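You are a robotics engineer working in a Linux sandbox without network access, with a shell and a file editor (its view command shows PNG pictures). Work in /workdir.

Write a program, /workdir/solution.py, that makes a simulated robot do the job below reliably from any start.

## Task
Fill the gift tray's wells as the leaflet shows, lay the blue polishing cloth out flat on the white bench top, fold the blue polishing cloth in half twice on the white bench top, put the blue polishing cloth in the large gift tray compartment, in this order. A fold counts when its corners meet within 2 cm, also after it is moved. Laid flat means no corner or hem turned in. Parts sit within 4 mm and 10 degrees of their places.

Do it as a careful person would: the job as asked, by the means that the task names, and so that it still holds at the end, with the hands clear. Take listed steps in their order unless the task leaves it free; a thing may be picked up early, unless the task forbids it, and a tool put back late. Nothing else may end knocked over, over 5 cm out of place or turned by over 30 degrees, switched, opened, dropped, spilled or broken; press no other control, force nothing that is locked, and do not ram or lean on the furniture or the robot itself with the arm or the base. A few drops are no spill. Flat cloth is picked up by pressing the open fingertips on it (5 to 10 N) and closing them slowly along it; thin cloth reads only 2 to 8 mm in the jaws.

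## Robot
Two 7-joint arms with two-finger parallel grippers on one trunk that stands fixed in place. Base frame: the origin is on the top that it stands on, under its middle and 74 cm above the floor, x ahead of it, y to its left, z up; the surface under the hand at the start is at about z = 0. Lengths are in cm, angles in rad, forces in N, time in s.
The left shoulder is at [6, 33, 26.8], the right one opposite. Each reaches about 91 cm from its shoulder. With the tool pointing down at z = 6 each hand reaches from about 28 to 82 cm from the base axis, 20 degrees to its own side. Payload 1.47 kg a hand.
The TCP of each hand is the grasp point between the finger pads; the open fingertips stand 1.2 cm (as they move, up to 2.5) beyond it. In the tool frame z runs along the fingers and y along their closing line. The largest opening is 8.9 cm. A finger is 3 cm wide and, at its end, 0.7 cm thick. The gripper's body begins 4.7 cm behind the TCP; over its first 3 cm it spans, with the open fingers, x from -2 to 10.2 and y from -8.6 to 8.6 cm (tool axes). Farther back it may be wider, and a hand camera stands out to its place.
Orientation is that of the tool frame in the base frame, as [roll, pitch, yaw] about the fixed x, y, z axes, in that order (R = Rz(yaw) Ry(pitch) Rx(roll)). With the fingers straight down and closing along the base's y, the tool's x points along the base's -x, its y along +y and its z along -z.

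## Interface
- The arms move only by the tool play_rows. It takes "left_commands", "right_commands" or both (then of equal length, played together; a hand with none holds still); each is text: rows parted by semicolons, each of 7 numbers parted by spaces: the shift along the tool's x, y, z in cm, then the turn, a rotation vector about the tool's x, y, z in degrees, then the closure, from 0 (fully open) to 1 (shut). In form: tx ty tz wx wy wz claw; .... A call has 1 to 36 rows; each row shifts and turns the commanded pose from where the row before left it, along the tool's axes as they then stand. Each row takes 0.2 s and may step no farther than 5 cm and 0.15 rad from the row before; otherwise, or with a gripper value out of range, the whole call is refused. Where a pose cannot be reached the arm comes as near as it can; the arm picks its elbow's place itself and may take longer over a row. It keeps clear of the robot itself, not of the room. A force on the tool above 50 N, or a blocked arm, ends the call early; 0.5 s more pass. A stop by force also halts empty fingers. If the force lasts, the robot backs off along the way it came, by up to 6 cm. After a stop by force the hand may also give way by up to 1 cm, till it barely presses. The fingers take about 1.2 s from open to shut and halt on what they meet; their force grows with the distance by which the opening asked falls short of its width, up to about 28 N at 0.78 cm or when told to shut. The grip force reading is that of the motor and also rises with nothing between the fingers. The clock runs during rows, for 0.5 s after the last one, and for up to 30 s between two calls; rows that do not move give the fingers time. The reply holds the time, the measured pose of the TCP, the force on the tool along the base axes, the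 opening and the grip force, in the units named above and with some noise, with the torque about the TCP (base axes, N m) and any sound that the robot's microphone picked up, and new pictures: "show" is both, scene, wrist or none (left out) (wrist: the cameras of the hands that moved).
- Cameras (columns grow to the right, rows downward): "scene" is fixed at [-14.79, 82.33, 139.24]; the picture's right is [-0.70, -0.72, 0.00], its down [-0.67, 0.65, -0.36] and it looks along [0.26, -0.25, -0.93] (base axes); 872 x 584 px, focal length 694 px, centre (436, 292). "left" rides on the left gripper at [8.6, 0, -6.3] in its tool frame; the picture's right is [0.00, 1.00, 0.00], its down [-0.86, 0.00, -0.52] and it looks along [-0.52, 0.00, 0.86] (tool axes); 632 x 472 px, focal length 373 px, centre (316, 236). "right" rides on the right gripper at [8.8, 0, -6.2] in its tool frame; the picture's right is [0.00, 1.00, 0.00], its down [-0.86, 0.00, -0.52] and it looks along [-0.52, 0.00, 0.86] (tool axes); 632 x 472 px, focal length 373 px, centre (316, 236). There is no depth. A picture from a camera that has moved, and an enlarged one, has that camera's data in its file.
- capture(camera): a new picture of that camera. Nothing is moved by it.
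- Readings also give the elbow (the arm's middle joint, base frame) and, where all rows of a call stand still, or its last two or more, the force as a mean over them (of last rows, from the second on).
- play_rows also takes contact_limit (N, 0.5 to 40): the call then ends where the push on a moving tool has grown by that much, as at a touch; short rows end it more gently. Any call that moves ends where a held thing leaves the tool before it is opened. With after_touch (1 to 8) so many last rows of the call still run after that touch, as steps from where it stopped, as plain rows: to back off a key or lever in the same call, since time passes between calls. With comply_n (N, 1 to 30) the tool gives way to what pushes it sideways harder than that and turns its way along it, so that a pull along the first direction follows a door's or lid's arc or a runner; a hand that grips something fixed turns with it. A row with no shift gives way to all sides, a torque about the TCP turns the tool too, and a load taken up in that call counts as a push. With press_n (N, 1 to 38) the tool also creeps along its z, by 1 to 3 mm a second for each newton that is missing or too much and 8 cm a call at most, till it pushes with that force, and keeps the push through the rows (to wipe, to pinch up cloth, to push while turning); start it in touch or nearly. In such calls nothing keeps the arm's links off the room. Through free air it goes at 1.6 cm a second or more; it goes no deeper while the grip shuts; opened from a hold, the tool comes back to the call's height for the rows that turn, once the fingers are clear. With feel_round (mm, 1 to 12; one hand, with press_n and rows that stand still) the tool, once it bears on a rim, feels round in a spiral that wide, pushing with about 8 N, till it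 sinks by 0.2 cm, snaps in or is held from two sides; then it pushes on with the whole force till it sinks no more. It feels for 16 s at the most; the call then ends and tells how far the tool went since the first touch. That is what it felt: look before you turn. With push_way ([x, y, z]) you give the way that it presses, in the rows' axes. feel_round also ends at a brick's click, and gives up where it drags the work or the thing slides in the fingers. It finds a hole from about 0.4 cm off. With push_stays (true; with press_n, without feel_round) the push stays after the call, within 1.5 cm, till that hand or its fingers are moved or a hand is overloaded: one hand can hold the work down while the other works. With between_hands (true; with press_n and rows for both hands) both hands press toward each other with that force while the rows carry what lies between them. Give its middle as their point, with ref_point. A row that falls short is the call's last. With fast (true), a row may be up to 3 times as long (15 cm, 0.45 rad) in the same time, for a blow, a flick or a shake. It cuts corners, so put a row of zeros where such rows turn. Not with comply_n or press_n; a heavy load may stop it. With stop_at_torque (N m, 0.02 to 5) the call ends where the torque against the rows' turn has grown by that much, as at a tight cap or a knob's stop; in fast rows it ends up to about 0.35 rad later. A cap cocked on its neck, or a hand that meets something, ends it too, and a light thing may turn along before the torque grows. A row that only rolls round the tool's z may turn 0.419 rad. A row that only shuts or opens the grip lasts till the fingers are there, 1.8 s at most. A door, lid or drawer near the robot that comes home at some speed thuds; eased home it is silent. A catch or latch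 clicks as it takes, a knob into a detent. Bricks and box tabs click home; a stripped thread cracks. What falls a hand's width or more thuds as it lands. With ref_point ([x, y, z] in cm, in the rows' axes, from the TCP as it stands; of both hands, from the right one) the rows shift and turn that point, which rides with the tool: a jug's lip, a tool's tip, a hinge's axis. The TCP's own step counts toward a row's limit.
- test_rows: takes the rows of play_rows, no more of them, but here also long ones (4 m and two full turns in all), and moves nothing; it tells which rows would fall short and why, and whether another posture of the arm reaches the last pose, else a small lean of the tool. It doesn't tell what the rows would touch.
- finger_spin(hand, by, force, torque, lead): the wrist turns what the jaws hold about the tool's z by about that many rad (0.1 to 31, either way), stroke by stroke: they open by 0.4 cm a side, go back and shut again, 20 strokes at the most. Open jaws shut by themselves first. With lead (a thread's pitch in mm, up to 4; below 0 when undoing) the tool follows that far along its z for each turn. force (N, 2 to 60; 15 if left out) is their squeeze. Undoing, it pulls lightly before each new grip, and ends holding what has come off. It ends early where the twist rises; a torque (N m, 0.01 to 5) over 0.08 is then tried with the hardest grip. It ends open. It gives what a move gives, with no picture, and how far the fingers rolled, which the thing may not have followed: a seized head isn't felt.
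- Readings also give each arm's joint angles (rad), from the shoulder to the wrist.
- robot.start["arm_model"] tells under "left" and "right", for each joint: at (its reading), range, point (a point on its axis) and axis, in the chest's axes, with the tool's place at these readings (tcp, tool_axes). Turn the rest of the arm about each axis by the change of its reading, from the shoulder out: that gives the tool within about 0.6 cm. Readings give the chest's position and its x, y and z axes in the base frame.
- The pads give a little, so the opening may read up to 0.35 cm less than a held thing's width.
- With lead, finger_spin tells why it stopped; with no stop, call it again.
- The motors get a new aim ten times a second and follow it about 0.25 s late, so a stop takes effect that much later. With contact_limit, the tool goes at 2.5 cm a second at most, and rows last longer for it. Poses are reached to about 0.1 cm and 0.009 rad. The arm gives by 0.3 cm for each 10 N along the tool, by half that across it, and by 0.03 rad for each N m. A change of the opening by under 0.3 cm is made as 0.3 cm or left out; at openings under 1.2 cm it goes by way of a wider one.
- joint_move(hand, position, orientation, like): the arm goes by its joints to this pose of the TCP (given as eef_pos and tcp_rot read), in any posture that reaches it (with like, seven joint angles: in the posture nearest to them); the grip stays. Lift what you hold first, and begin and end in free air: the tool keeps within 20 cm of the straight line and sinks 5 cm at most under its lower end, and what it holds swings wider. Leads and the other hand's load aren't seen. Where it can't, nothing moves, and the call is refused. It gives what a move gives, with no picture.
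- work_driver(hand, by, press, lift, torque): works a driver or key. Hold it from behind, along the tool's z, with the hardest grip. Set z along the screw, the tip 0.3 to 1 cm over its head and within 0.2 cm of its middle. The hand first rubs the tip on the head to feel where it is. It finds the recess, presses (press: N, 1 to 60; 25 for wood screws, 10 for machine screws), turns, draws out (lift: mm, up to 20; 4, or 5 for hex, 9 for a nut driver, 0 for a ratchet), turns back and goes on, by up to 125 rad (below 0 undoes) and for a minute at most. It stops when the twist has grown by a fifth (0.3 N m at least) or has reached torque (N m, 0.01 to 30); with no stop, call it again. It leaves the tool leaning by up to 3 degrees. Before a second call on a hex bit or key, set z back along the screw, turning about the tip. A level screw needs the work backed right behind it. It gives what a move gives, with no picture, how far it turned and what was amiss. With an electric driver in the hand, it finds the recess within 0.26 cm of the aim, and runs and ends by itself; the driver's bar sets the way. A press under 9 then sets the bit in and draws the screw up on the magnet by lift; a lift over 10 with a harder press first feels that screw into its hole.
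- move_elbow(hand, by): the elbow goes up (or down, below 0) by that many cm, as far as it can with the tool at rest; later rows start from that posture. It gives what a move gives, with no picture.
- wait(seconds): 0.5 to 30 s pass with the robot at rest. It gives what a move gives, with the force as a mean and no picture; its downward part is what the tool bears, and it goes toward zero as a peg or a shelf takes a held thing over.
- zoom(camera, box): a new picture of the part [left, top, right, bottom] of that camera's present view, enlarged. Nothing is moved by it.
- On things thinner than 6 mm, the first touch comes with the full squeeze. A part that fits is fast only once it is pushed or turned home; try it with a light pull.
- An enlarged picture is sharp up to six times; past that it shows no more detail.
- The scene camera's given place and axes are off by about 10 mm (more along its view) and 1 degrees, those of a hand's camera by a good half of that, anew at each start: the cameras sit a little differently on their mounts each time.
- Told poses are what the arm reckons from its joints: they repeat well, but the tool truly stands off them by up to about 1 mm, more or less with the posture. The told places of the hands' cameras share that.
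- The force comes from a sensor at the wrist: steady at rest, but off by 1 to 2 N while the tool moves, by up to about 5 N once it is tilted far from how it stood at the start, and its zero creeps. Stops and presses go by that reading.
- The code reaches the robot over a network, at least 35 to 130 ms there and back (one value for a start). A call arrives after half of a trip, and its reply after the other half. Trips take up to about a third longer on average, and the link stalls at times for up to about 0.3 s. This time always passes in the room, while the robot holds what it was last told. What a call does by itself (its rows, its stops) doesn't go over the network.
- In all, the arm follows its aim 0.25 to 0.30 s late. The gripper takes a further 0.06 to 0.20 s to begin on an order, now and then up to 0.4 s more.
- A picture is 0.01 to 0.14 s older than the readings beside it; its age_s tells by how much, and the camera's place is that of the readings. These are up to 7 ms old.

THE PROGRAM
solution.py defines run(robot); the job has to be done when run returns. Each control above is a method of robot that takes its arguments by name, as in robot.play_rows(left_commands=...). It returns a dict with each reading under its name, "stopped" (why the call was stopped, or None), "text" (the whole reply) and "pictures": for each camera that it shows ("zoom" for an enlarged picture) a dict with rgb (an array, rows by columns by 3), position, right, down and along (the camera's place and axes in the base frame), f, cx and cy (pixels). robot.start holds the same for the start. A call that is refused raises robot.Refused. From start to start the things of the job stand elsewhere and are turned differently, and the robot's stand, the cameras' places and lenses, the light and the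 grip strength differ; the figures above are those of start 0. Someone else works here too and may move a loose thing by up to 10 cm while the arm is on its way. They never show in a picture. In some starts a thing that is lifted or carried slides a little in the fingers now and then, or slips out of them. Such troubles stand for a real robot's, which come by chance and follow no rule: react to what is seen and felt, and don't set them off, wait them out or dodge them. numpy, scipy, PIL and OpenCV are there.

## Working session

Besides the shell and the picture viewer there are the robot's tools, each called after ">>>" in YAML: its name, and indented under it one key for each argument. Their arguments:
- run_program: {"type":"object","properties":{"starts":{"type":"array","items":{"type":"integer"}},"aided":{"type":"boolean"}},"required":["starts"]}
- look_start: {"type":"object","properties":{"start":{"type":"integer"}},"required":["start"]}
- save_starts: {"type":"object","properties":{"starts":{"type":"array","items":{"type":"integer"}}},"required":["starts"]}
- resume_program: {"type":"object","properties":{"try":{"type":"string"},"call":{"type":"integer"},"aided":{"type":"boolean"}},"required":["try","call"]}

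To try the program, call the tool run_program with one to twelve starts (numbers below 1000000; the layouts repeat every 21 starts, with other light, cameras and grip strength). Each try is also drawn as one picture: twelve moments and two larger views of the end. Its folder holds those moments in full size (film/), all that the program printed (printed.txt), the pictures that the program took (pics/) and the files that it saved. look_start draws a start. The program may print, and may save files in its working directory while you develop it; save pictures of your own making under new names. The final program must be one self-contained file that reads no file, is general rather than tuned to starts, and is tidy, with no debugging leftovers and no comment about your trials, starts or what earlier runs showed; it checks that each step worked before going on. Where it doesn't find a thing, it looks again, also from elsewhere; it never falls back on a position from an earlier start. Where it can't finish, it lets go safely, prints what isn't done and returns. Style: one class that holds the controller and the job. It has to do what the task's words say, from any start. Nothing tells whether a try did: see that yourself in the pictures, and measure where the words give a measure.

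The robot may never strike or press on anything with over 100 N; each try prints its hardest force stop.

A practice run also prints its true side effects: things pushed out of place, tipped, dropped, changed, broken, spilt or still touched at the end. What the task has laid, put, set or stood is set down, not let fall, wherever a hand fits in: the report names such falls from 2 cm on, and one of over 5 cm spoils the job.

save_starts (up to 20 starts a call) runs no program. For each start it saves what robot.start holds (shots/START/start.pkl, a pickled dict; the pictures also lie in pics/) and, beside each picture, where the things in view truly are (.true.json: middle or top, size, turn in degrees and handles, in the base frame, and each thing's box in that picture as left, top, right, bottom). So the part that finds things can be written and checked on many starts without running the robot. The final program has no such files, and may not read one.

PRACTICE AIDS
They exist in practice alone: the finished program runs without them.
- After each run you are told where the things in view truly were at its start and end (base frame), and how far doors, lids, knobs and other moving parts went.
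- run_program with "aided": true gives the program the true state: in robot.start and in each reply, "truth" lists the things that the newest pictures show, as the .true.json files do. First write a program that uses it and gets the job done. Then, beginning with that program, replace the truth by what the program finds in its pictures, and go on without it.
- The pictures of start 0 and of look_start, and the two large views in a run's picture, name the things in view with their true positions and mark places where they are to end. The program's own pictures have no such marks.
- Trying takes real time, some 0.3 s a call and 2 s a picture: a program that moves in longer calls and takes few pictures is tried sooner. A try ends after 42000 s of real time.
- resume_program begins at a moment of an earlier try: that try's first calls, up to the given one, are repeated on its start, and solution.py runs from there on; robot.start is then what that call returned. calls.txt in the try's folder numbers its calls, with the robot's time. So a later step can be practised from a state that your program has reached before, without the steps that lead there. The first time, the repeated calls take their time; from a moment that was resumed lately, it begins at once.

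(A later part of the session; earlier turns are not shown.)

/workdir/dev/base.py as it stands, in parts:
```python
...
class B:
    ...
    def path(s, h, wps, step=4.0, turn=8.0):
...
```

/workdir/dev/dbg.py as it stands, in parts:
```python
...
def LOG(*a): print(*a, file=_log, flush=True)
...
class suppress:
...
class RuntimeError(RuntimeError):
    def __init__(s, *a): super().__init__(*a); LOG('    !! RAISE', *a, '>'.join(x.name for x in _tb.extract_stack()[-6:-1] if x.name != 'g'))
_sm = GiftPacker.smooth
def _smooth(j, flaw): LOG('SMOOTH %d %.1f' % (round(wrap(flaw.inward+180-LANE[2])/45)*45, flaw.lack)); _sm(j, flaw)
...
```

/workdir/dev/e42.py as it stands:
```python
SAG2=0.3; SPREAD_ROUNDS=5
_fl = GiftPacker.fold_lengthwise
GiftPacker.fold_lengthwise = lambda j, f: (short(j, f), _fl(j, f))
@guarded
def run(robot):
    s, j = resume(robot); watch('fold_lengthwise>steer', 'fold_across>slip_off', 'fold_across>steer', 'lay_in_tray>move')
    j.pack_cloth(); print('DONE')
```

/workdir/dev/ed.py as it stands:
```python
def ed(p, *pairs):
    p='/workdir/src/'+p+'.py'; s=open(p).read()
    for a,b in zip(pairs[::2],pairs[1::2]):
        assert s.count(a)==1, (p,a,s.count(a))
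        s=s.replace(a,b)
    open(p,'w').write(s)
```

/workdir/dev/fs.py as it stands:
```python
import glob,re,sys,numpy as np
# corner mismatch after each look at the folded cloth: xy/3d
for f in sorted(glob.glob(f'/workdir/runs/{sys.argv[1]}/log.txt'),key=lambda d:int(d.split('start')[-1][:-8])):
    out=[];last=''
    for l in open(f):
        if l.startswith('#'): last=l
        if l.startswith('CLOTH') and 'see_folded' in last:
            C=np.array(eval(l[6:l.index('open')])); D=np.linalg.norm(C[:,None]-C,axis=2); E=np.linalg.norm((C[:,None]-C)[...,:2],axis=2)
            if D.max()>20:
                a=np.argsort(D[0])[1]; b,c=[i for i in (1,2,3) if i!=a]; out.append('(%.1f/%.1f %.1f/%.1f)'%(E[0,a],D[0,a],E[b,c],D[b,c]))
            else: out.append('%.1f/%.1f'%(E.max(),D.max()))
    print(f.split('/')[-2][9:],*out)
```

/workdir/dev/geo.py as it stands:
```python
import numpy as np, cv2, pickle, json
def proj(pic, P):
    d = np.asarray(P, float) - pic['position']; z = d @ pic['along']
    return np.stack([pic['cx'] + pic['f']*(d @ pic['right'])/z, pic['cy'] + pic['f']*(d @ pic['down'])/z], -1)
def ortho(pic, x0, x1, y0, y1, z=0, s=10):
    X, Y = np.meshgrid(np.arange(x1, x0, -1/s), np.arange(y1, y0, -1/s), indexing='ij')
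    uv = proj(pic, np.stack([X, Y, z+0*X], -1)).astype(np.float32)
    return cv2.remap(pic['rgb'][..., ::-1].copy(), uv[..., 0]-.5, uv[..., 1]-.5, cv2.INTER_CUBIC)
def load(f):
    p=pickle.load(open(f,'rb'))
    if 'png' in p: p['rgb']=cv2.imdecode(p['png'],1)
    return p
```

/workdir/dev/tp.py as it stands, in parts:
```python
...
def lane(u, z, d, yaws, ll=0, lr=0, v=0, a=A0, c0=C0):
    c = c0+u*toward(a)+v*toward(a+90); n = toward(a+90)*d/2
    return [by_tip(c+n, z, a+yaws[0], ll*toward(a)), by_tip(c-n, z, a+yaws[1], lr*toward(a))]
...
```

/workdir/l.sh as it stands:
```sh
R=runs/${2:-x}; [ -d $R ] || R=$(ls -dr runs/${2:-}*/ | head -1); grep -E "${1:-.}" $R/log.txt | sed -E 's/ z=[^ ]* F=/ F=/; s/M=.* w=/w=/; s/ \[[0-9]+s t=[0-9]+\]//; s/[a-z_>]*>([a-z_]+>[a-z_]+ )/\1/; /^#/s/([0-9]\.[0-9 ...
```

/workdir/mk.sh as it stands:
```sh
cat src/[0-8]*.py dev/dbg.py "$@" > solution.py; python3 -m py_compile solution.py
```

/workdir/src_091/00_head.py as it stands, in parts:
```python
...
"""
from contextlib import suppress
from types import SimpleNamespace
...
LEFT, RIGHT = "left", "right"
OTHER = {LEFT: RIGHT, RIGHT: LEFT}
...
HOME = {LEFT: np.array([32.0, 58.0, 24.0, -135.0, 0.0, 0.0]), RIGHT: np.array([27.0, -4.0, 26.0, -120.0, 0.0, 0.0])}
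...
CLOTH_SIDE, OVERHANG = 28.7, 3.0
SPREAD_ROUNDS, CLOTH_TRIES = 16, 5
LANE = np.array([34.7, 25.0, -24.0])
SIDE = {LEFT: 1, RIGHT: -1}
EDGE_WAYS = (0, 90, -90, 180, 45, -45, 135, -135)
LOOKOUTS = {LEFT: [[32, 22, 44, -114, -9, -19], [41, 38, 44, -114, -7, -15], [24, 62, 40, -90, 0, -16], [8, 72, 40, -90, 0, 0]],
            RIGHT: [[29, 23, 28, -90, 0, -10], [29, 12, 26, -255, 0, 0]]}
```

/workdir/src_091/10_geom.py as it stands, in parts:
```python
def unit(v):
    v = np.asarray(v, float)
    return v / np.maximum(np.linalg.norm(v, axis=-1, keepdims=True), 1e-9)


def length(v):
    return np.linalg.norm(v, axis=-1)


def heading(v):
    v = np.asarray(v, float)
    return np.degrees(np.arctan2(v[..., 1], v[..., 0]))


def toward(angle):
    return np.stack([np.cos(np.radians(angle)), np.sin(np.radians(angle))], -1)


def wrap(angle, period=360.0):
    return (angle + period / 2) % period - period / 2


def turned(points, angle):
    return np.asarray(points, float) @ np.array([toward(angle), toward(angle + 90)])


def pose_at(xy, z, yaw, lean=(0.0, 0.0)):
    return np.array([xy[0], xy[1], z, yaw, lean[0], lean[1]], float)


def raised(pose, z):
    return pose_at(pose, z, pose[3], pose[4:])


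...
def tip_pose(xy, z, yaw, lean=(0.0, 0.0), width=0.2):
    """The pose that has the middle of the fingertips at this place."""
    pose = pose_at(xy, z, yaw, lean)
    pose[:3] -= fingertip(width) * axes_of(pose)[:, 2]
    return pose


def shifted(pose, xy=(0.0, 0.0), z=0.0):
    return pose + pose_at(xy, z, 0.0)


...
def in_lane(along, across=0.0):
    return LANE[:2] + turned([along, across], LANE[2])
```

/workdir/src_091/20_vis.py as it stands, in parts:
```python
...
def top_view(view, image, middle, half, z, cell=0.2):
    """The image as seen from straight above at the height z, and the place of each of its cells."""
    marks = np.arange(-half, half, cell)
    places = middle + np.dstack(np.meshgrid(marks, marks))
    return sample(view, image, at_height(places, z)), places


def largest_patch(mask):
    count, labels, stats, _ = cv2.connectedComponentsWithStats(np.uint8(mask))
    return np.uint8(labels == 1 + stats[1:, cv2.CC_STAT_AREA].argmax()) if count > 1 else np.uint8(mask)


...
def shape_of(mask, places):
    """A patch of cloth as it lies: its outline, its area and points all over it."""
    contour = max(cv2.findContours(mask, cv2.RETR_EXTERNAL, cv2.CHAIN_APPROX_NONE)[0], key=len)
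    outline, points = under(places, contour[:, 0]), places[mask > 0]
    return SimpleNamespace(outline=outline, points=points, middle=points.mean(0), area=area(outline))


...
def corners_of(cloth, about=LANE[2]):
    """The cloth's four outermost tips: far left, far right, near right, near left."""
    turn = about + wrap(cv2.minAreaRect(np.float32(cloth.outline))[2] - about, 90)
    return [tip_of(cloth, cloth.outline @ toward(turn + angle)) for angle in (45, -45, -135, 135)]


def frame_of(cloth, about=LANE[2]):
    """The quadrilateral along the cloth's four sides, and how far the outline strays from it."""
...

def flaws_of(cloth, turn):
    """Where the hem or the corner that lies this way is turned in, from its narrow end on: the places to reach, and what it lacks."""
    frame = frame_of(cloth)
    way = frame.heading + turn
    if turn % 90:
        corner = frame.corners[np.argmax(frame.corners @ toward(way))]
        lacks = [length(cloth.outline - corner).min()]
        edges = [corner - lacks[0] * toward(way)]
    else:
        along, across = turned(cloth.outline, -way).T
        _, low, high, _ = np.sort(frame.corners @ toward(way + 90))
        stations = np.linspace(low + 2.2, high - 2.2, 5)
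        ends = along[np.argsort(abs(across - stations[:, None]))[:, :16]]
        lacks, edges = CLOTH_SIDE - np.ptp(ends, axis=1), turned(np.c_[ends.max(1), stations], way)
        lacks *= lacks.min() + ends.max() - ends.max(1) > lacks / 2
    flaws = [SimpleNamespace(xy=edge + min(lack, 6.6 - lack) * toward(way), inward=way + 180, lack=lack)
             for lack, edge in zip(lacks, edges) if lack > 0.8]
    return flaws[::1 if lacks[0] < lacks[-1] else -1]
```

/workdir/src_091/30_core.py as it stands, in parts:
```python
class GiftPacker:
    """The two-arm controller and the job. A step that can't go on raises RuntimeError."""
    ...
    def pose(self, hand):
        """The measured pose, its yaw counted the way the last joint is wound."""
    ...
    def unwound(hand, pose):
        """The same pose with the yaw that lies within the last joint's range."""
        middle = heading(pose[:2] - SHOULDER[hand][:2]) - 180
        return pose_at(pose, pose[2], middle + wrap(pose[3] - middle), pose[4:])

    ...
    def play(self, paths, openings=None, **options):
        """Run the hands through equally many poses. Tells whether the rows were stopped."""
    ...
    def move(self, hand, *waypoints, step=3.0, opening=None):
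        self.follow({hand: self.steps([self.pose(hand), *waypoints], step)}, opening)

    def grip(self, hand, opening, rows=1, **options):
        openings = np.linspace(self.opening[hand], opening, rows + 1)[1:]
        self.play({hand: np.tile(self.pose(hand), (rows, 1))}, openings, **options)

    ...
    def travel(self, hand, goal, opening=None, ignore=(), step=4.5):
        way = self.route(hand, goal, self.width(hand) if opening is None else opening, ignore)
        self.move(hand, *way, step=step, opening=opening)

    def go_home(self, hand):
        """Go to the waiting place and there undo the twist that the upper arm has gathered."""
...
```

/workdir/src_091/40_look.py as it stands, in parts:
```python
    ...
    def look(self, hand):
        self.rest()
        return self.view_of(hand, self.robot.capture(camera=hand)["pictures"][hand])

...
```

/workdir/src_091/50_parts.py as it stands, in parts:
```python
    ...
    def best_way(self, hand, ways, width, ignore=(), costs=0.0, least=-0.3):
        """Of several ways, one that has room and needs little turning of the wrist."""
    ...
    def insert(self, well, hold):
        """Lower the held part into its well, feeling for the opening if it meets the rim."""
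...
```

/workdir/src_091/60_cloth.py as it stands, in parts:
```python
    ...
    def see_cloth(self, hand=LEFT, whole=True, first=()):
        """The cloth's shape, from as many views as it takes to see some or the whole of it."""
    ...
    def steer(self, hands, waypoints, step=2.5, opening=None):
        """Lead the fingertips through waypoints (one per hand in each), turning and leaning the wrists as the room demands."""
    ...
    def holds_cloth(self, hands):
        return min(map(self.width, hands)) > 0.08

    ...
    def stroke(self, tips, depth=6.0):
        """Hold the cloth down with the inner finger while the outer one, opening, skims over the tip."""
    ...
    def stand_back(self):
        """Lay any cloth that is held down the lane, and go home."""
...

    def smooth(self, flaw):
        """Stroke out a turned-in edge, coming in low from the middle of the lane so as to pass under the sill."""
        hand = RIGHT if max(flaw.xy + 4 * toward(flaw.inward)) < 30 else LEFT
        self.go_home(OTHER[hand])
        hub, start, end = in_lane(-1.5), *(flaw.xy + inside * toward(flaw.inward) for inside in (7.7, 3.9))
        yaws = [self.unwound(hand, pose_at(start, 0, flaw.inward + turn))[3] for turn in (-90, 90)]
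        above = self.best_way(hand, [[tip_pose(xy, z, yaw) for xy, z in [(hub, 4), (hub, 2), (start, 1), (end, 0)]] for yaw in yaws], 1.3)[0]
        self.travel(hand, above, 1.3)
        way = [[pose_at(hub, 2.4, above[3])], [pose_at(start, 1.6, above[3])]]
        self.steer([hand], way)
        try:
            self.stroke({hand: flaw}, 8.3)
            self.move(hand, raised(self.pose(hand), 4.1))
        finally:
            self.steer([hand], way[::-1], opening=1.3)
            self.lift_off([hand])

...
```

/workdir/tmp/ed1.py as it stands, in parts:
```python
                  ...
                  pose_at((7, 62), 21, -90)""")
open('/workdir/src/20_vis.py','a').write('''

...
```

View /workdir/tmp/a.png

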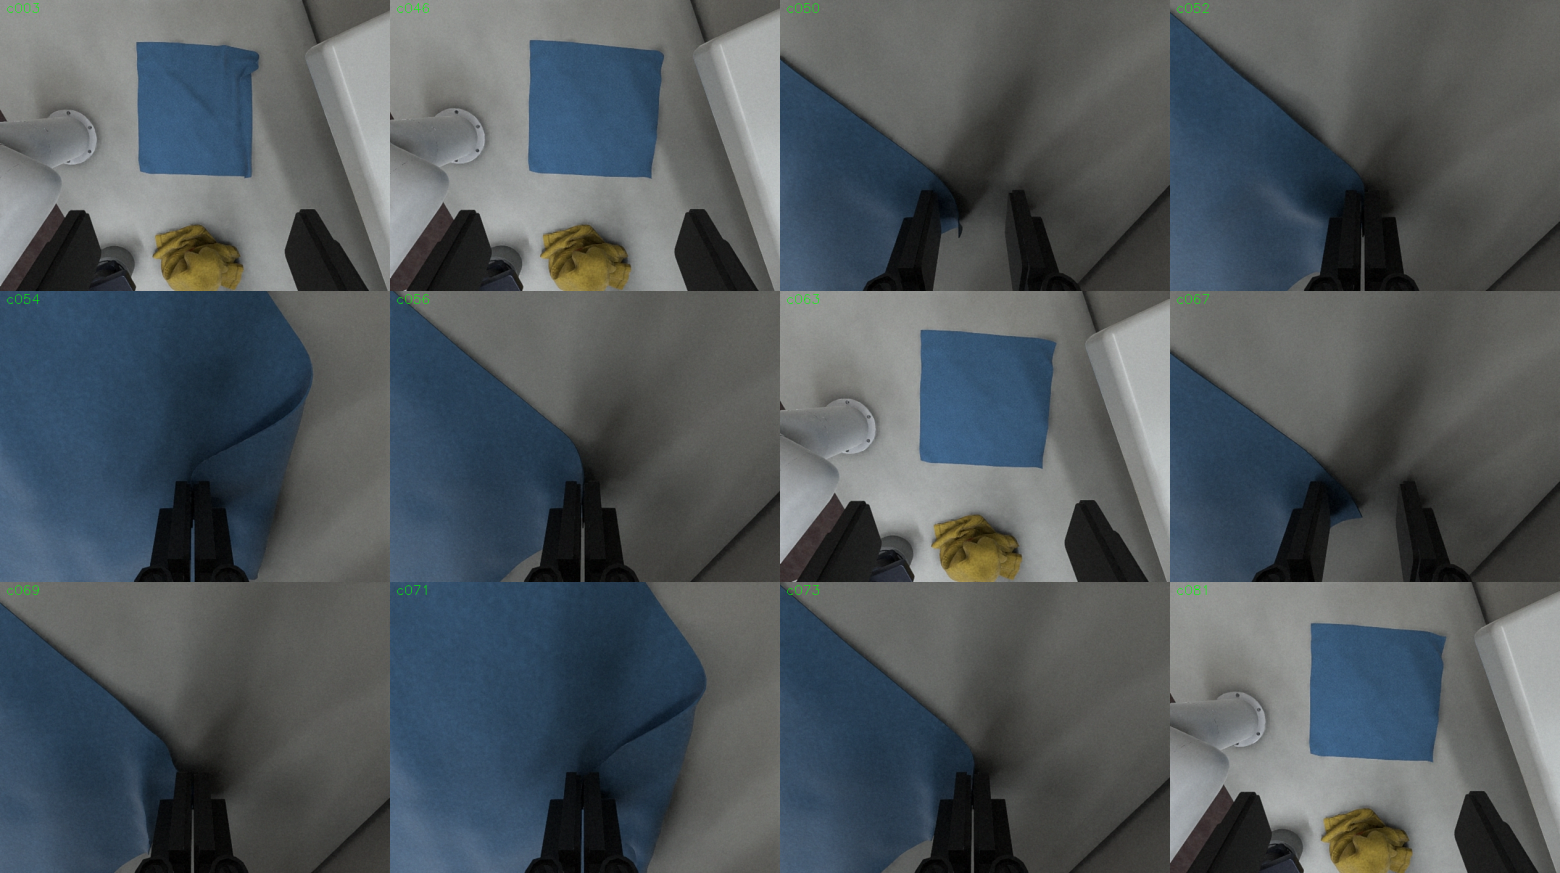

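```bash
cd /workdir && python3 - <<'E'
import sys,re; sys.path.insert(0,'dev')
from ed import ed
s=open('src/20_vis.py').read()
i=s.index('def flaws_of')
s=s[:i]+'''def hem_flaws(cloth, turn):
    """Where the hem that lies this way is turned in, from its narrow end on: the places to reach, and what it lacks."""
    frame = frame_of(cloth)
    way = frame.heading + turn
    along, across = turned(cloth.outline, -way).T
    _, low, high, _ = np.sort(frame.corners @ toward(way + 90))
    stations = np.linspace(low + 2.2, high - 2.2, 5)
    ends = along[np.argsort(abs(across - stations[:, None]))[:, :16]]
    lacks, edges = CLOTH_SIDE - np.ptp(ends, axis=1), turned(np.c_[ends.max(1), stations], way)
    lacks *= lacks.min() + ends.max() - ends.max(1) > lacks / 2
    flaws = [SimpleNamespace(xy=edge + lack * toward(way), inward=way + 180, lack=lack) for lack, edge in zip(lacks, edges) if lack > 1.0]
    return flaws[::1 if lacks[0] < lacks[-1] else -1]


def corner_flaw(cloth, way):
    """The place that the corner pointing this way should reach, and what it lacks: the blunter it is, the wider its end."""
    along, across = turned(cloth.points, -way).T
    end = along > along.max() - 2.0
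    lack = end.mean() * cloth.area / 4 - 1
    return SimpleNamespace(xy=turned([along.max() + lack, across[end].mean()], way), inward=way + 180, lack=lack)
'''
open('src/20_vis.py','w').write(s)
s=open('src/60_cloth.py').read()
i=s.index('    def smooth(self')
s=s[:i]+'''    @contextmanager
    def hand_at(self, flaw):
        """Bring a hand in low from the middle of the lane, so as to pass under the sill, and take it back the same way."""
        hand = RIGHT if max(flaw.xy + 4 * toward(flaw.inward)) < 30 else LEFT
        self.go_home(OTHER[hand])
        hub, start, end = in_lane(-1.5), *(flaw.xy + inside * toward(flaw.inward) for inside in (7.7, 3.0))
        yaws = [self.unwound(hand, pose_at(start, 0, flaw.inward + turn))[3] for turn in (-90, 90)]
        above = self.best_way(hand, [[tip_pose(xy, z, yaw) for xy, z in [(hub, 4), (hub, 2), (start, 1), (end, 0)]] for yaw in yaws], 1.3)[0]
        self.travel(hand, above, 1.3)
        way = [[pose_at(hub, 2.4, above[3])], [pose_at(start, 2.0, above[3])]]
        self.steer([hand], way)
        try:
            yield hand
        finally:
            self.steer([hand], [*way[::-1], [pose_at(hub, 5.0, above[3], 18 * unit(HOME[hand][:2] - hub))]], opening=1.3)

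    def stroke_out(self, hand, flaw):
        """Unroll a flap that lies on top of the cloth, or as much of it as the fingers span."""
        self.stroke({hand: SimpleNamespace(xy=flaw.xy + max(0, 2 * flaw.lack - 6.6) * toward(flaw.inward), inward=flaw.inward)}, 8.3)
        self.move(hand, raised(self.pose(hand), 4.1))

    def smooth_hems(self, cloth):
        """Stroke each turned-in hem of the opened cloth for as long as that helps. Gives its new shape."""
        for turn in (0, 90, -90):
            before = np.inf
            while cloth.area > 0.8 * CLOTH_SIDE ** 2:
                flaws = hem_flaws(cloth, turn)
                lack = sum(flaw.lack for flaw in flaws)
                if not 0 < lack < 0.75 * before:
                    break
                for flaw in flaws:
                    with suppress(RuntimeError), self.hand_at(flaw) as hand:
                        self.stroke_out(hand, flaw)
                self.stand_back()
                before, cloth = lack, self.see_cloth()
        return cloth

    def along_diagonal(self, hand, corner, places, opening=None):
        """Lead the fingertips, closing along a corner's diagonal, through places of [depth, height] on it."""
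        yaw = self.pose(hand)[3] + wrap(corner.inward + 90 - self.pose(hand)[3], 180)
        self.steer([hand], [[pose_at(corner.xy + depth * toward(corner.inward), z, yaw)] for depth, z in places], 1.2, opening)

    def see_corner(self, hand, corner):
        """Look at a corner from close by and across its diagonal, where a raised tip can't pass for a flat one."""
        self.along_diagonal(hand, corner, [(corner.lack + 1.3, 2.3)], 7.5)
        view = self.look(hand)
        cells, places = top_view(view, view.blue * view.clear, self.pose(hand)[:2], 7, 0.4, 0.05)
        mask = largest_patch(cv2.morphologyEx(np.uint8(cells > 0.15), cv2.MORPH_OPEN, np.ones((3, 3)))
                             * (abs((places - self.pose(hand)[:2]) @ toward(corner.inward)) < 3.4))
        if not mask.any():
            raise RuntimeError("the cloth's corner wasn't where it had been seen")
        return corner_flaw(shape_of(mask, places), corner.inward + 180)

    def uncurl(self, hand, corner):
        """Take a raised tip by its faces and turn it over like a page, which bends its crease the other way."""
        self.along_diagonal(hand, corner, [(0.4, 2.3)] * 4 + [(0.4, 0.4)], 3.4)
        openings = np.r_[np.arange(3.4, 1.1, -0.4), 0, 0, 0]
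        self.play({hand: [shifted(self.pose(hand), (1.7 - opening / 2) * toward(corner.inward)) for opening in [3.4, *openings[:-1]]]}, openings)
        if self.holds_cloth([hand]):
            self.along_diagonal(hand, corner, [(3, 2), (10, 2.4), (11, 0.5), (11, 0.5), (11, 0.5), (10, 2.4), (3, 2), (2.2, 1.4)])
        self.grip(hand, 3.4)
        self.along_diagonal(hand, corner, [(2.2, 2.3)])

    def sharpen(self, corner, tolerance):
        """Work on a corner for as long as that helps. Tells whether it lies flat in the end."""
        with suppress(RuntimeError), self.hand_at(corner) as hand:
            for remedy in (self.stroke_out, self.stroke_out, self.uncurl, self.uncurl):
                pass
'''
s=s[:s.index('    def sharpen')]+'''    def sharpen(self, corner):
        """Stroke out a turned corner and uncurl a raised one. Gives what it lacks in the end."""
        with suppress(RuntimeError), self.hand_at(corner) as hand:
            corner = self.see_corner(hand, corner)
            for remedy, least, most in [(self.stroke_out, 2.0, 6.0), (self.stroke_out, 1.15, 2.0), (self.uncurl, 0.4, 1.7), (self.uncurl, 0.5, 1.2)]:
                if least < corner.lack < most:
                    remedy(hand, corner)
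                    corner = self.see_corner(hand, corner)
        return corner.lack

    def lies_flat(self, cloth, tolerance):
        """Whether the cloth lies square and at its full size in the lane."""
        frame = frame_of(cloth)
        lack = max([frame.stray - 1.0, *(flaw.lack for turn in (0, 90, 180, 270) for flaw in hem_flaws(cloth, turn))])
        return lack < tolerance + 0.6 and frame.skew < 2.2 and length(frame.middle - LANE[:2]) < 5.0

    def finish_off(self, cloth, tolerance):
        """Put right the hems and corners of the opened cloth. Tells whether it then lies flat."""
        cloth = self.smooth_hems(cloth)
        left, right = corners_of(cloth)[:2]
        corners = [corner_flaw(cloth, heading(left.xy - right.xy) + turn) for turn in (-45, -135, 45, 135)]
        if max([self.sharpen(corner) for corner in corners[:2]]) > tolerance:
            return False
        return self.lies_flat(self.see_cloth(), tolerance) and all(self.sharpen(corner) < tolerance for corner in corners[2:])

    def spread_cloth(self):
        """Work the cloth until it lies flat in the lane, and give its frame."""
        layings = 0
        for tolerance in np.linspace(0.5, 1.1, SPREAD_ROUNDS):
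            self.stand_back()
            cloth = self.see_cloth()
            corners = corners_of(cloth)
            opened = cloth.area > 0.49 * CLOTH_SIDE ** 2 and length(corners[2].xy - corners[3].xy) > 18
            if opened:
                flat = self.finish_off(cloth, tolerance)
                self.stand_back()
                cloth = self.see_cloth()
                if flat and self.lies_flat(cloth, tolerance):
                    return frame_of(cloth)
            layings = layings + 1 if opened and layings < (7 if cloth.area > 0.9 * CLOTH_SIDE ** 2 else 3) else 0
            try:
                (self.lay_again if layings else self.open_out)(cloth)
            except RuntimeError:
                layings *= 3
        raise RuntimeError("the cloth couldn't be laid flat")
'''
open('src/60_cloth.py','w').write(s)
ed('00_head','from contextlib import suppress','from contextlib import contextmanager, suppress','EDGE_WAYS = (0, 90, -90, 180, 45, -45, 135, -135)\n','')
s=open('dev/dbg.py').read()
s=s[:s.index('_sm = GiftPacker.smooth')]+'''_sm = GiftPacker.stroke_out
def _smooth(j, h, flaw): LOG('SMOOTH %d %.1f' % (round(wrap(flaw.inward+180-LANE[2])/45)*45, flaw.lack)); _sm(j, h, flaw)
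GiftPacker.stroke_out = _smooth
_sc = GiftPacker.see_corner
def _seec(j, h, c):
    r = _sc(j, h, c); C = j.robot.cloth(); t = ''
    if C is not None: i = length(C[:,:2]-r.xy).argmin(); d = turned(C[i,:2]-r.xy, -r.inward); t = 'c%d in %.1f lat %.1f z %.1f' % (i, *d, C[i,2])
    LOG('CORNER %d lack %.2f (was %.2f moved %.1f)' % (round(wrap(c.inward+180-LANE[2])/45)*45, r.lack, c.lack, length(r.xy-c.xy)), t); return r
GiftPacker.see_corner = _seec
_uc = GiftPacker.uncurl
def _unc(j, h, c): LOG('UNCURL'); _uc(j, h, c)
GiftPacker.uncurl = _unc
'''
open('dev/dbg.py','w').write(s)
E
cat dev/su.py; sh mk.sh dev/state.py dev/e42.py
```

```text
import glob,re,sys
for f in sorted(glob.glob(f'/workdir/runs/{sys.argv[1]}/log.txt'),key=lambda d:int(d.split('start')[-1][:-8])):
    out=['== '+f.split('/')[-2][9:]]; n=0; last=''; 
    for l in open(f):
        if l.startswith('#'):
            n=l.split()[0]
            for k,t in (('draw_out','OPEN'),('lay_again','LAY')):
                if k in l and t not in out[-1:]: out.append(t)
            last=l
        if l.startswith('FRAME') and 'see_folded' not in last:
            a=float(l.split()[2]); v=lambda k:[float(x) for x in re.search(k+r' \[([^\]]*)\]',l)[1].split()] if k in l else []
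            if a>0.8: out.append('[%s %.2f m%.1f k%s s%s b%s]'%(n,a,min(v('sides')),l.split('skew ')[1].split()[0],l.split('stray ')[1].split()[0],','.join('%.0f'%(10*x) for x in v('blunt'))))
            else: out.append('[%s %.2f]'%(n,a))
        if l.startswith('SMOOTH'): out.append('%s:%s'%tuple(l.split()[1:]))
        if 'fold_' in l and l.startswith('#') and 'FOLD' not in out: out.append('FOLD')
        if '!!' in l and 'OOR' not in l: out.append('<'+l.strip()[3:].replace('run>','').replace('work>','')[:90]+'>')
    s=' '.join(out)
    if 'FOLD' in s: a,b=s.split('FOLD'); s=a+'FOLD'+re.sub(r' \[#\d+ 0\.(4[89]|5[0-3]|2[4-7])\]','',b)
    print(s)
```

>>> resume_program:
  try: "081_start29"
  call: 260
  aided: true

```text
start 29: the program ran to its end; ended at 1288 s after 355 calls; force stops 0; side effects: none; picture: runs/093_start29/film.png
truly, at the start (base frame, cm): gift tray middle [14.2, 80.5, 1.1], turned -94.0 degrees; napkin ring middle [25.6, 55.0, 1.4], turned -91.0 degrees; thimble middle [38.7, 29.5, 1.4], turned -56.0 degrees; napkin ring middle [37.0, 64.6, 1.4], turned -52.0 degrees; pill pot middle [31.5, 32.2, 1.6], turned -99.0 degrees; polish phial middle [35.2, 48.3, 2.6], turned -126.0 degrees; brooch mount middle [14.2, 96.0, 1.3], turned -99.0 degrees; blue polishing cloth middle [19.5, 44.7, 1.6], its own corners [[13.6, 49.4, 0.1], [9.6, 43.4, 1.0], [29.2, 41.0, 0.1], [22.7, 53.4, 0.1]], 26% lying open; large gift tray compartment top [7.9, 80.9, 0.4], turned -94.0 degrees
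truly, at the end (base frame, cm): gift tray middle [14.2, 80.5, 1.1], turned -94.0 degrees; napkin ring middle [21.3, 86.4, 1.9], turned -105.0 degrees; thimble middle [20.8, 79.9, 1.9], turned -70.0 degrees; napkin ring middle [20.3, 73.7, 1.9], turned -67.0 degrees; pill pot middle [27.3, 85.8, 2.1], turned -130.0 degrees; polish phial middle [26.9, 79.4, 3.1], turned -126.0 degrees; brooch mount middle [26.4, 73.1, 1.8], turned -95.0 degrees; blue polishing cloth middle [6.6, 80.6, 1.3], its own corners [[15.4, 86.1, 0.6], [15.1, 86.4, 0.6], [14.8, 84.7, 1.0], [10.3, 86.4, 0.6]], 26% lying open; white bench top top [29.6, 19.2, 0.0], turned -90.0 degrees; large gift tray compartment top [8.0, 80.9, 0.4], turned -94.0 degrees; yellow t-shirt middle [19.9, -7.1, 3.2], its own corners (two of the hem, then the upper outer ends) [[12.0, -7.5, 0.1], [19.2, -6.7, 0.1], [24.8, -16.9, 0.1], [14.4, 0.6, 0.1]], the middle of its top edge [28.3, -9.3, 0.5], 20% lying open; leaflet middle [51.9, 72.7, 13.3], turned -87.0 degrees
DONE
```

```bash
cd /workdir && sh l.sh 'CORNER|UNCURL|SMOOTH|FRAME|SHORT|RAISE|!!|FAIL' | grep -v 'held thing' | cut -c1-150; python3 dev/fs.py '093*'
```

```text
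FRAME area 0.90 mid [34.29 26.14] h -27 sides [28.59 26.37 29.32 25.07] skew 2.1 stray 1.3 blunt [0.42 0.07 0.48 0.54]
SMOOTH 0 2.0
SMOOTH 0 2.5
SMOOTH 0 2.8
SMOOTH 0 3.6
SMOOTH 0 2.4
FRAME area 1.02 mid [36.2 25.12] h -28 sides [28.51 29.05 29.57 28.89] skew 0.6 stray 0.6 blunt [0.51 0.08 0.59 0.34]
CORNER 45 lack 0.83 (was 0.63 moved 0.2) c1 in 0.9 lat 1.0 z 1.7
UNCURL
CORNER 45 lack 0.38 (was 0.83 moved 0.4) c1 in 0.5 lat 0.7 z 1.5
CORNER -45 lack 0.14 (was -0.16 moved 0.5) c0 in 0.1 lat 0.2 z 1.0
FRAME area 1.02 mid [36.32 25.12] h -28 sides [28.62 29.06 29.48 29.13] skew 0.6 stray 0.8 blunt [0.59 0.26 0.63 0.34]
CORNER 135 lack 0.12 (was 0.26 moved 0.4) c2 in 0.0 lat -0.4 z 0.1
CORNER -135 lack 0.52 (was 0.59 moved 0.6) c3 in 0.5 lat 0.7 z 0.6
UNCURL
CORNER -135 lack 0.70 (was 0.52 moved 0.7) c3 in 0.6 lat 0.7 z 0.1
UNCURL
CORNER -135 lack 1.00 (was 0.70 moved 0.2) c3 in 1.0 lat 0.9 z 0.6
FRAME area 0.98 mid [34.27 24.29] h -22 sides [29.33 27.32 28.63 28.09] skew 0.2 stray 0.9 blunt [0.16 0.88 0.12 0.86]
CORNER 45 lack 0.19 (was 0.24 moved 0.2) c2 in 0.2 lat 0.2 z 0.8
CORNER -45 lack 1.08 (was 0.97 moved 0.2) c3 in 1.1 lat -0.4 z 0.8
UNCURL
CORNER -45 lack 1.08 (was 1.08 moved 0.4) c3 in 1.2 lat -0.1 z 0.1
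UNCURL
CORNER -45 lack 1.28 (was 1.08 moved 0.3) c3 in 1.4 lat -0.0 z 0.1
FRAME area 1.02 mid [36.27 25.3 ] h -25 sides [29.06 28.67 29.38 29.31] skew 0.3 stray 1.6 blunt [1. 1.59 1.26 0.27]
SMOOTH 0 1.3
FRAME area 1.03 mid [36.4 25.23] h -25 sides [28.85 28.92 29.52 29.01] skew 0.3 stray 1.3 blunt [0.83 0.23 1.34 0.25]
CORNER 45 lack 0.96 (was 0.86 moved 0.1) c1 in 1.6 lat 0.5 z 2.0
UNCURL
CORNER 45 lack 0.56 (was 0.96 moved 0.2) c1 in 0.7 lat 0.6 z 1.2
UNCURL
CORNER 45 lack 0.23 (was 0.56 moved 0.2) c1 in 0.2 lat 0.7 z 1.0
CORNER -45 lack 0.24 (was 0.07 moved 0.5) c0 in 0.2 lat 0.2 z 1.0
FRAME area 1.03 mid [36.7 25.2] h -25 sides [29.08 29.25 29.39 29.23] skew 0.2 stray 1.3 blunt [0.73 0.2 1.27 0.19]
CORNER 135 lack 0.28 (was 0.29 moved 0.7) c2 in 0.1 lat -0.1 z 0.1
CORNER -135 lack 1.30 (was 1.18 moved 0.4) c3 in 1.5 lat 0.5 z 0.8
SMOOTH -135 1.3
CORNER -135 lack 0.71 (was 1.30 moved 0.3) c3 in 0.8 lat 0.4 z 0.9
UNCURL
CORNER -135 lack 0.46 (was 0.71 moved 0.3) c3 in 0.6 lat 0.8 z 1.4
FRAME area 1.03 mid [36.71 25.23] h -25 sides [29.18 29.12 29.11 29.26] skew 0.3 stray 0.8 blunt [0.81 0.33 0.66 0.27]
SHORT c1 0.7 z1.0 | c0 0.1 z1.0 | c3 0.8 z1.4 | c2 -0.1 z0.1
FRAME area 0.51 mid [33.37 25.49] h -113 sides [14.47 29.95 14.29 28.35] skew 0.5 stray 1.8 blunt [0.11 0.38 0.91 0.58]
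FRAME area 0.52 mid [20.64 49.39] h -7 sides [14.38 28.81 15.31 29.06] skew 0.0 stray 1.6 blunt [0.35 0.15 0.25 1.28]
FRAME area 0.52 mid [ 7.57 50.55] h 2 sides [14.51 29.25 14.89 28.69] skew 0.1 stray 1.1 blunt [0.22 0.38 0.48 0.75]
FRAME area 0.26 mid [15. 50.98] h 5 sides [13.78 14.24 16.11 14.78] skew 0.4 stray 1.0 blunt [0.25 0.05 1.04 0.63]
FRAME area 0.26 mid [ 0.14 50.25] h -0 sides [13.83 14.33 15.91 14.64] skew 0.2 stray 1.1 blunt [0.2 0.02 1.06 0.55]
FRAME area 0.28 mid [ 6.69 80.6 ] h -11 sides [15.06 15.52 14.84 15.12] skew 1.1 stray 0.8 blunt [0.27 0.44 0.4 0.8 ]
29 (1.7/1.9 5.4/5.4) (1.7/1.9 5.4/5.4) (1.8/2.0 5.3/5.5) 5.1/5.1 5.1/5.1 5.1/5.1
```

```bash
cd /workdir && cat dev/raw.py; python3 dev/raw.py $(grep -E 'cap .*(see_corner|fold_lengthwise)' runs/093*/log.txt | sed 's/#\([0-9]*\) .*/\1/')
```

```text
import sys; sys.path[:0]=['dev','.']
from geo import *; from montage import montage; import glob,os
R=sorted(glob.glob('runs/*/'))[-1]
files=[f if '/' in f else R+f'c{int(f):03d}.pkl' for f in sys.argv[1:]] or sorted(glob.glob(R+'c[0-9]*.pkl'))
ims=[]
for f in files:
    im=load(f)['rgb'][...,::-1].copy(); cv2.putText(im,f[-8:-4],(10,20),0,.7,(0,255,0)); ims.append(im)
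n=len(ims); cols=min(n,2 if n<=4 else 3 if n<=6 else 4 if n<=16 else 5)
montage(ims,cols,632 if n<=4 else 1560//cols,'tmp/a.png')
```

View /workdir/tmp/a.png

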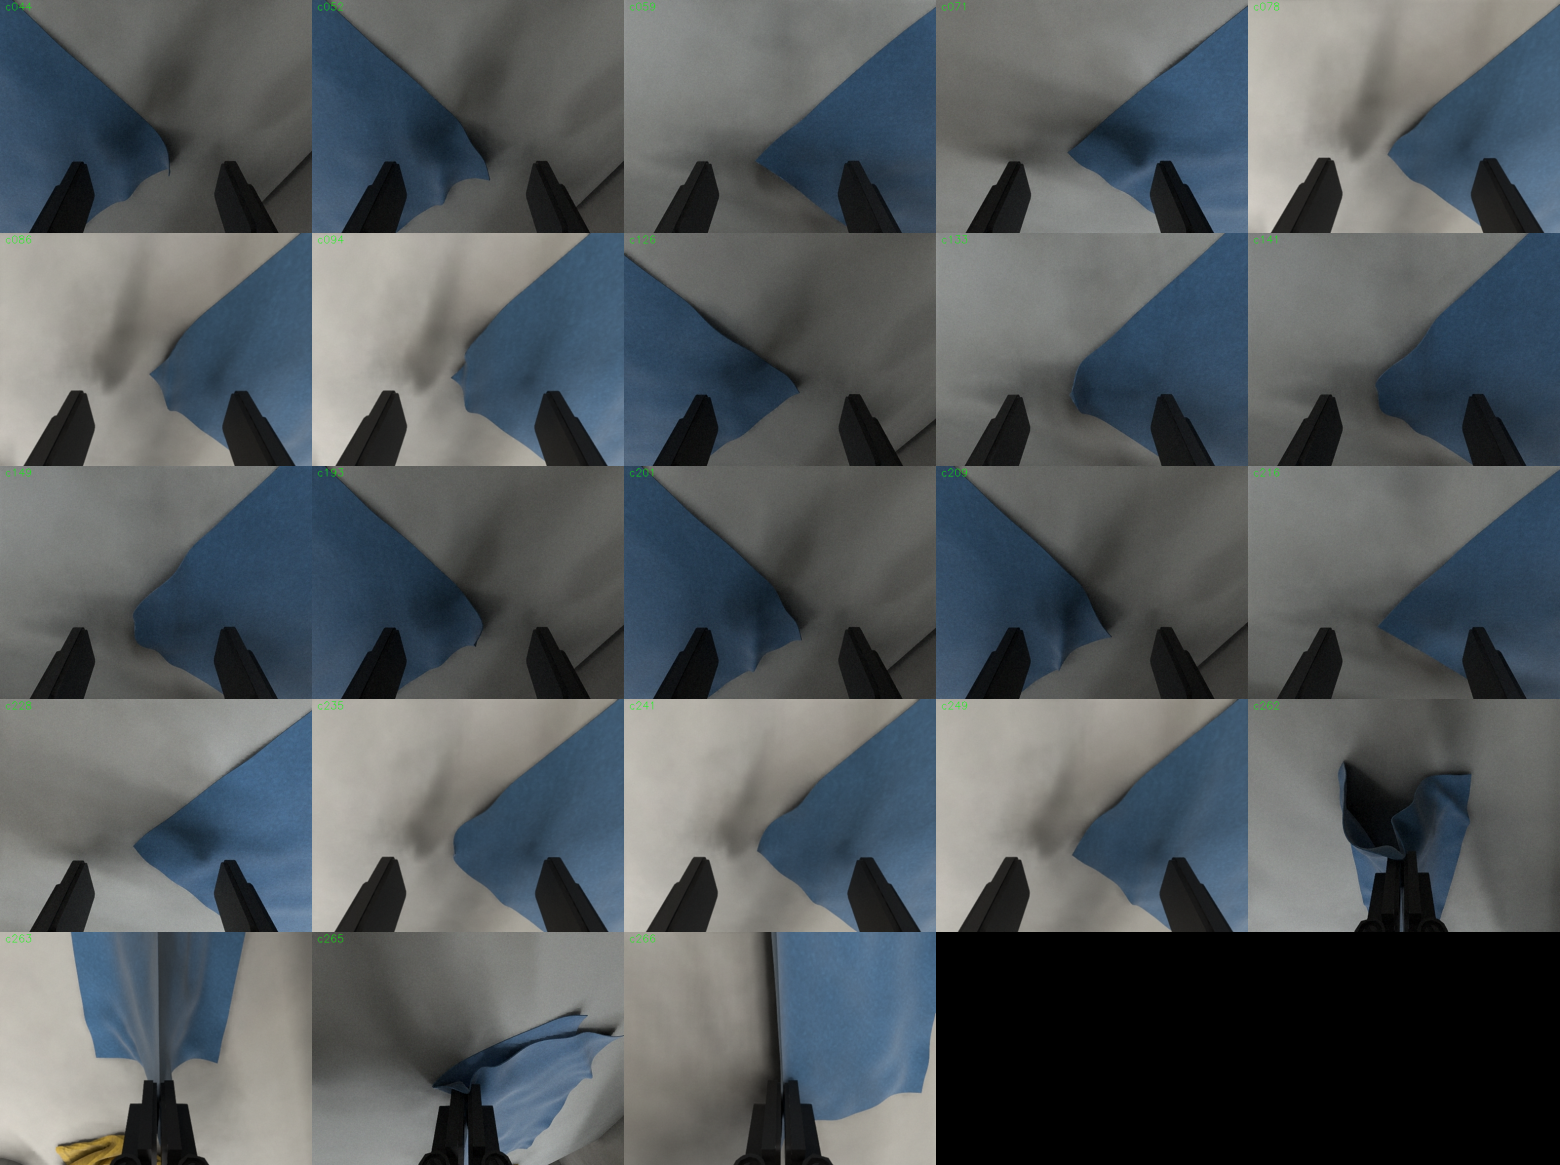

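```bash
cd /workdir && cat > dev/fg.py <<'E'
import glob,re,sys,numpy as np
# gap by stage from fold 2 on
for f in sorted(glob.glob(f'/workdir/runs/{sys.argv[1]}/log.txt'),key=lambda d:int(d.split('start')[-1][:-8])):
    out=[];last=''
    for l in open(f):
        if l.startswith('#'): last=l
        if l.startswith('CLOTH') and re.search('see_folded|fold_across|lay_in_tray',last):
            C=np.array(eval(l[6:l.index('open')])); D=np.linalg.norm(C[:,None]-C,axis=2); E=np.linalg.norm((C[:,None]-C)[...,:2],axis=2)
            tag='see' if 'see_f' in last else 'slip' if 'slip_off' in last else 'pat' if 'pat' in last else 'fold' if 'fold_ac' in last else 'mv'
            if D.max()<20: out.append('%s %.1f/%.1f'%(tag,E.max(),D.max()))
    print(f.split('/')[-2][9:],*out)
E
python3 dev/fg.py '09[01]*'; python3 dev/fg.py '07[78]*'
```

```text
29 fold 2.7/3.1 slip 2.8/2.9 see 2.6/2.7 see 2.7/2.7 mv 2.7/2.7 mv 2.9/3.0 mv 3.3/3.4 mv 2.1/2.1 pat 2.1/2.1 pat 2.1/2.1 pat 2.1/2.1 see 2.1/2.1
39 fold 1.3/2.3 slip 1.4/1.9 see 1.8/1.9 see 1.8/1.9 see 1.8/1.9 mv 1.8/1.9 mv 2.2/2.2 mv 1.9/2.0 mv 1.4/1.6 pat 1.4/1.5 pat 1.4/1.5 pat 1.6/1.7 see 1.6/1.7
40 fold 2.7/2.8 slip 2.7/2.8 see 2.8/2.9 see 2.8/2.9 mv 2.8/2.9 mv 3.3/3.3 mv 3.4/3.4 mv 2.5/2.6 pat 2.5/2.6 pat 2.5/2.6 pat 2.5/2.6 see 2.5/2.6
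41 fold 1.6/1.7 slip 2.1/2.1 see 2.2/2.2 see 2.2/2.2 mv 2.2/2.2 mv 3.1/4.5 mv 3.1/4.5 mv 3.7/3.7 pat 3.6/3.6 pat 3.5/3.5 pat 3.4/3.4 see 3.4/3.4
42 fold 2.5/3.4 slip 2.5/2.7 see 1.9/1.9 see 1.9/2.0 mv 1.9/2.0 mv 3.9/4.0 mv 3.7/3.7 mv 2.0/2.0 pat 2.1/2.1 pat 2.1/2.1 pat 1.8/1.8 see 1.8/1.8
43 fold 0.9/1.9 slip 0.7/0.7 see 0.5/0.5 see 0.5/0.5 mv 0.5/0.5 mv 2.1/2.1 mv 2.6/2.7 mv 1.4/1.5 pat 1.4/1.4 pat 1.4/1.4 pat 1.4/1.4 see 1.4/1.4
44 fold 2.0/3.0 slip 2.1/2.5 see 2.1/2.2 see 2.2/2.3 mv 2.2/2.3 mv 4.4/4.5 mv 4.2/4.4 mv 2.6/3.0 pat 2.5/2.9 pat 2.5/2.7 pat 2.5/2.5 see 2.5/2.5
45
46 fold 2.3/2.8 slip 2.3/2.6 see 2.1/2.2 see 2.0/2.1 mv 2.0/2.1 mv 2.4/2.4 mv 2.4/2.4 mv 1.4/1.5 pat 1.3/1.5 pat 1.4/1.5 pat 1.4/1.4 see 1.4/1.4
47 fold 1.8/2.1 slip 1.7/2.1 see 1.9/2.0 see 2.0/2.1 mv 2.0/2.1 mv 3.8/3.8 mv 4.0/4.0 mv 2.6/3.3 pat 2.5/3.3 pat 2.4/3.2 pat 2.8/2.9 see 2.8/2.9
48 fold 0.8/1.9 slip 0.8/0.9 see 0.7/0.7 see 0.7/0.7 see 0.7/0.7 see 0.7/0.7 see 0.7/0.7
49
50 fold 1.5/1.8 slip 1.6/1.6 see 1.1/1.1 see 1.1/1.1 mv 1.1/1.1 mv 2.1/2.2 mv 2.0/2.2 mv 0.9/0.9 pat 0.9/0.9 pat 0.9/0.9 pat 0.7/0.8 see 0.7/0.8
0 fold 1.1/2.1 slip 1.2/1.9 see 1.4/1.7 see 1.3/1.7 mv 1.3/1.7 mv 3.4/3.4 mv 3.3/3.3 mv 0.9/1.7 pat 0.9/1.7 pat 0.9/1.7 pat 1.1/1.5 see 1.1/1.5
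1
2 fold 2.6/3.1 slip 3.0/3.3 see 2.9/3.1 see 3.1/3.3 mv 3.1/3.3 mv 3.9/4.1 mv 3.7/3.9 mv 1.7/1.7 pat 1.6/1.7 pat 1.6/1.7 pat 1.7/1.7 see 1.7/1.7
3 fold 1.4/2.6 slip 1.4/1.8 see 1.6/1.9 see 1.5/1.9 mv 1.5/1.9 mv 3.2/3.2 mv 3.1/3.1 mv 1.3/1.6 pat 1.3/1.6 pat 1.3/1.6 pat 1.0/1.2 see 1.0/1.2
4
5 fold 2.2/2.3 slip 1.5/1.7 see 1.5/1.7 see 1.5/1.7 mv 1.5/1.7 mv 2.0/2.2 mv 2.0/2.2 mv 1.2/1.3 pat 1.2/1.3 pat 1.3/1.4 pat 1.2/1.2 see 1.2/1.2
6 fold 4.3/4.7 slip 4.6/4.8 see 4.7/4.8 see 4.8/4.8 see 4.8/4.8 see 4.8/4.8
7 fold 2.8/3.4 slip 2.6/2.6 see 2.3/2.3 see 2.5/2.5 mv 2.5/2.5 mv 1.6/2.0 mv 1.5/1.9 mv 1.9/2.1 pat 1.9/2.0 pat 1.8/1.9 pat 1.7/1.9 see 1.7/1.9
8
9 fold 1.1/1.3 slip 1.3/1.4 see 1.4/1.6 see 1.3/1.5 mv 1.3/1.5 mv 1.3/1.3 mv 1.4/1.4 mv 1.0/1.5 pat 1.1/1.5 pat 1.1/1.5 pat 1.4/1.5 see 1.4/1.5
10
11
12
13 fold 2.2/2.5 slip 2.3/2.5 see 2.3/2.4 see 2.4/2.5 mv 2.4/2.5 mv 2.1/2.5 mv 2.0/2.4 mv 2.3/2.3 pat 2.3/2.3 pat 2.3/2.3 pat 2.3/2.4 see 2.3/2.4
14 fold 0.9/1.4 slip 1.5/1.6 see 1.4/1.5 see 1.4/1.5 mv 1.4/1.5 mv 3.8/3.8 mv 3.0/3.0 mv 1.8/1.8 pat 1.7/1.7 pat 1.6/1.6 pat 1.6/1.6 see 1.6/1.6
15
16 fold 1.9/2.5 slip 1.9/2.1 see 2.1/2.1 see 2.1/2.1 mv 2.1/2.1 mv 2.3/2.3 mv 2.3/2.3 mv 2.1/2.2 pat 2.1/2.1 pat 2.1/2.1 pat 1.6/1.6 see 1.6/1.6
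17 fold 5.1/5.1 slip 5.2/5.2 see 5.4/5.5 see 5.4/5.4 mv 5.4/5.4 mv 4.8/4.8 mv 4.7/4.7 mv 6.0/6.0 pat 6.0/6.0 pat 6.1/6.1 pat 6.5/6.5 see 6.5/6.5
18 fold 2.2/2.4 slip 2.1/2.1 see 2.1/2.1 see 2.1/2.2 see 2.1/2.2 see 2.1/2.2 see 2.1/2.2 see 2.1/2.2 see 2.1/2.2 see 2.1/2.1 see 2.1/2.1 see 2.1/2.2 see 2.1/2.2 see 2.1/2.2 see 2.1/2.2 see 2.1/2.2
19 fold 2.1/2.3 slip 2.1/2.1 see 2.2/2.2 see 2.1/2.1 mv 2.1/2.1 mv 1.4/1.6 mv 1.3/1.5 mv 1.4/1.5 pat 1.4/1.5 pat 1.4/1.5 pat 1.4/1.5 see 1.4/1.5
```

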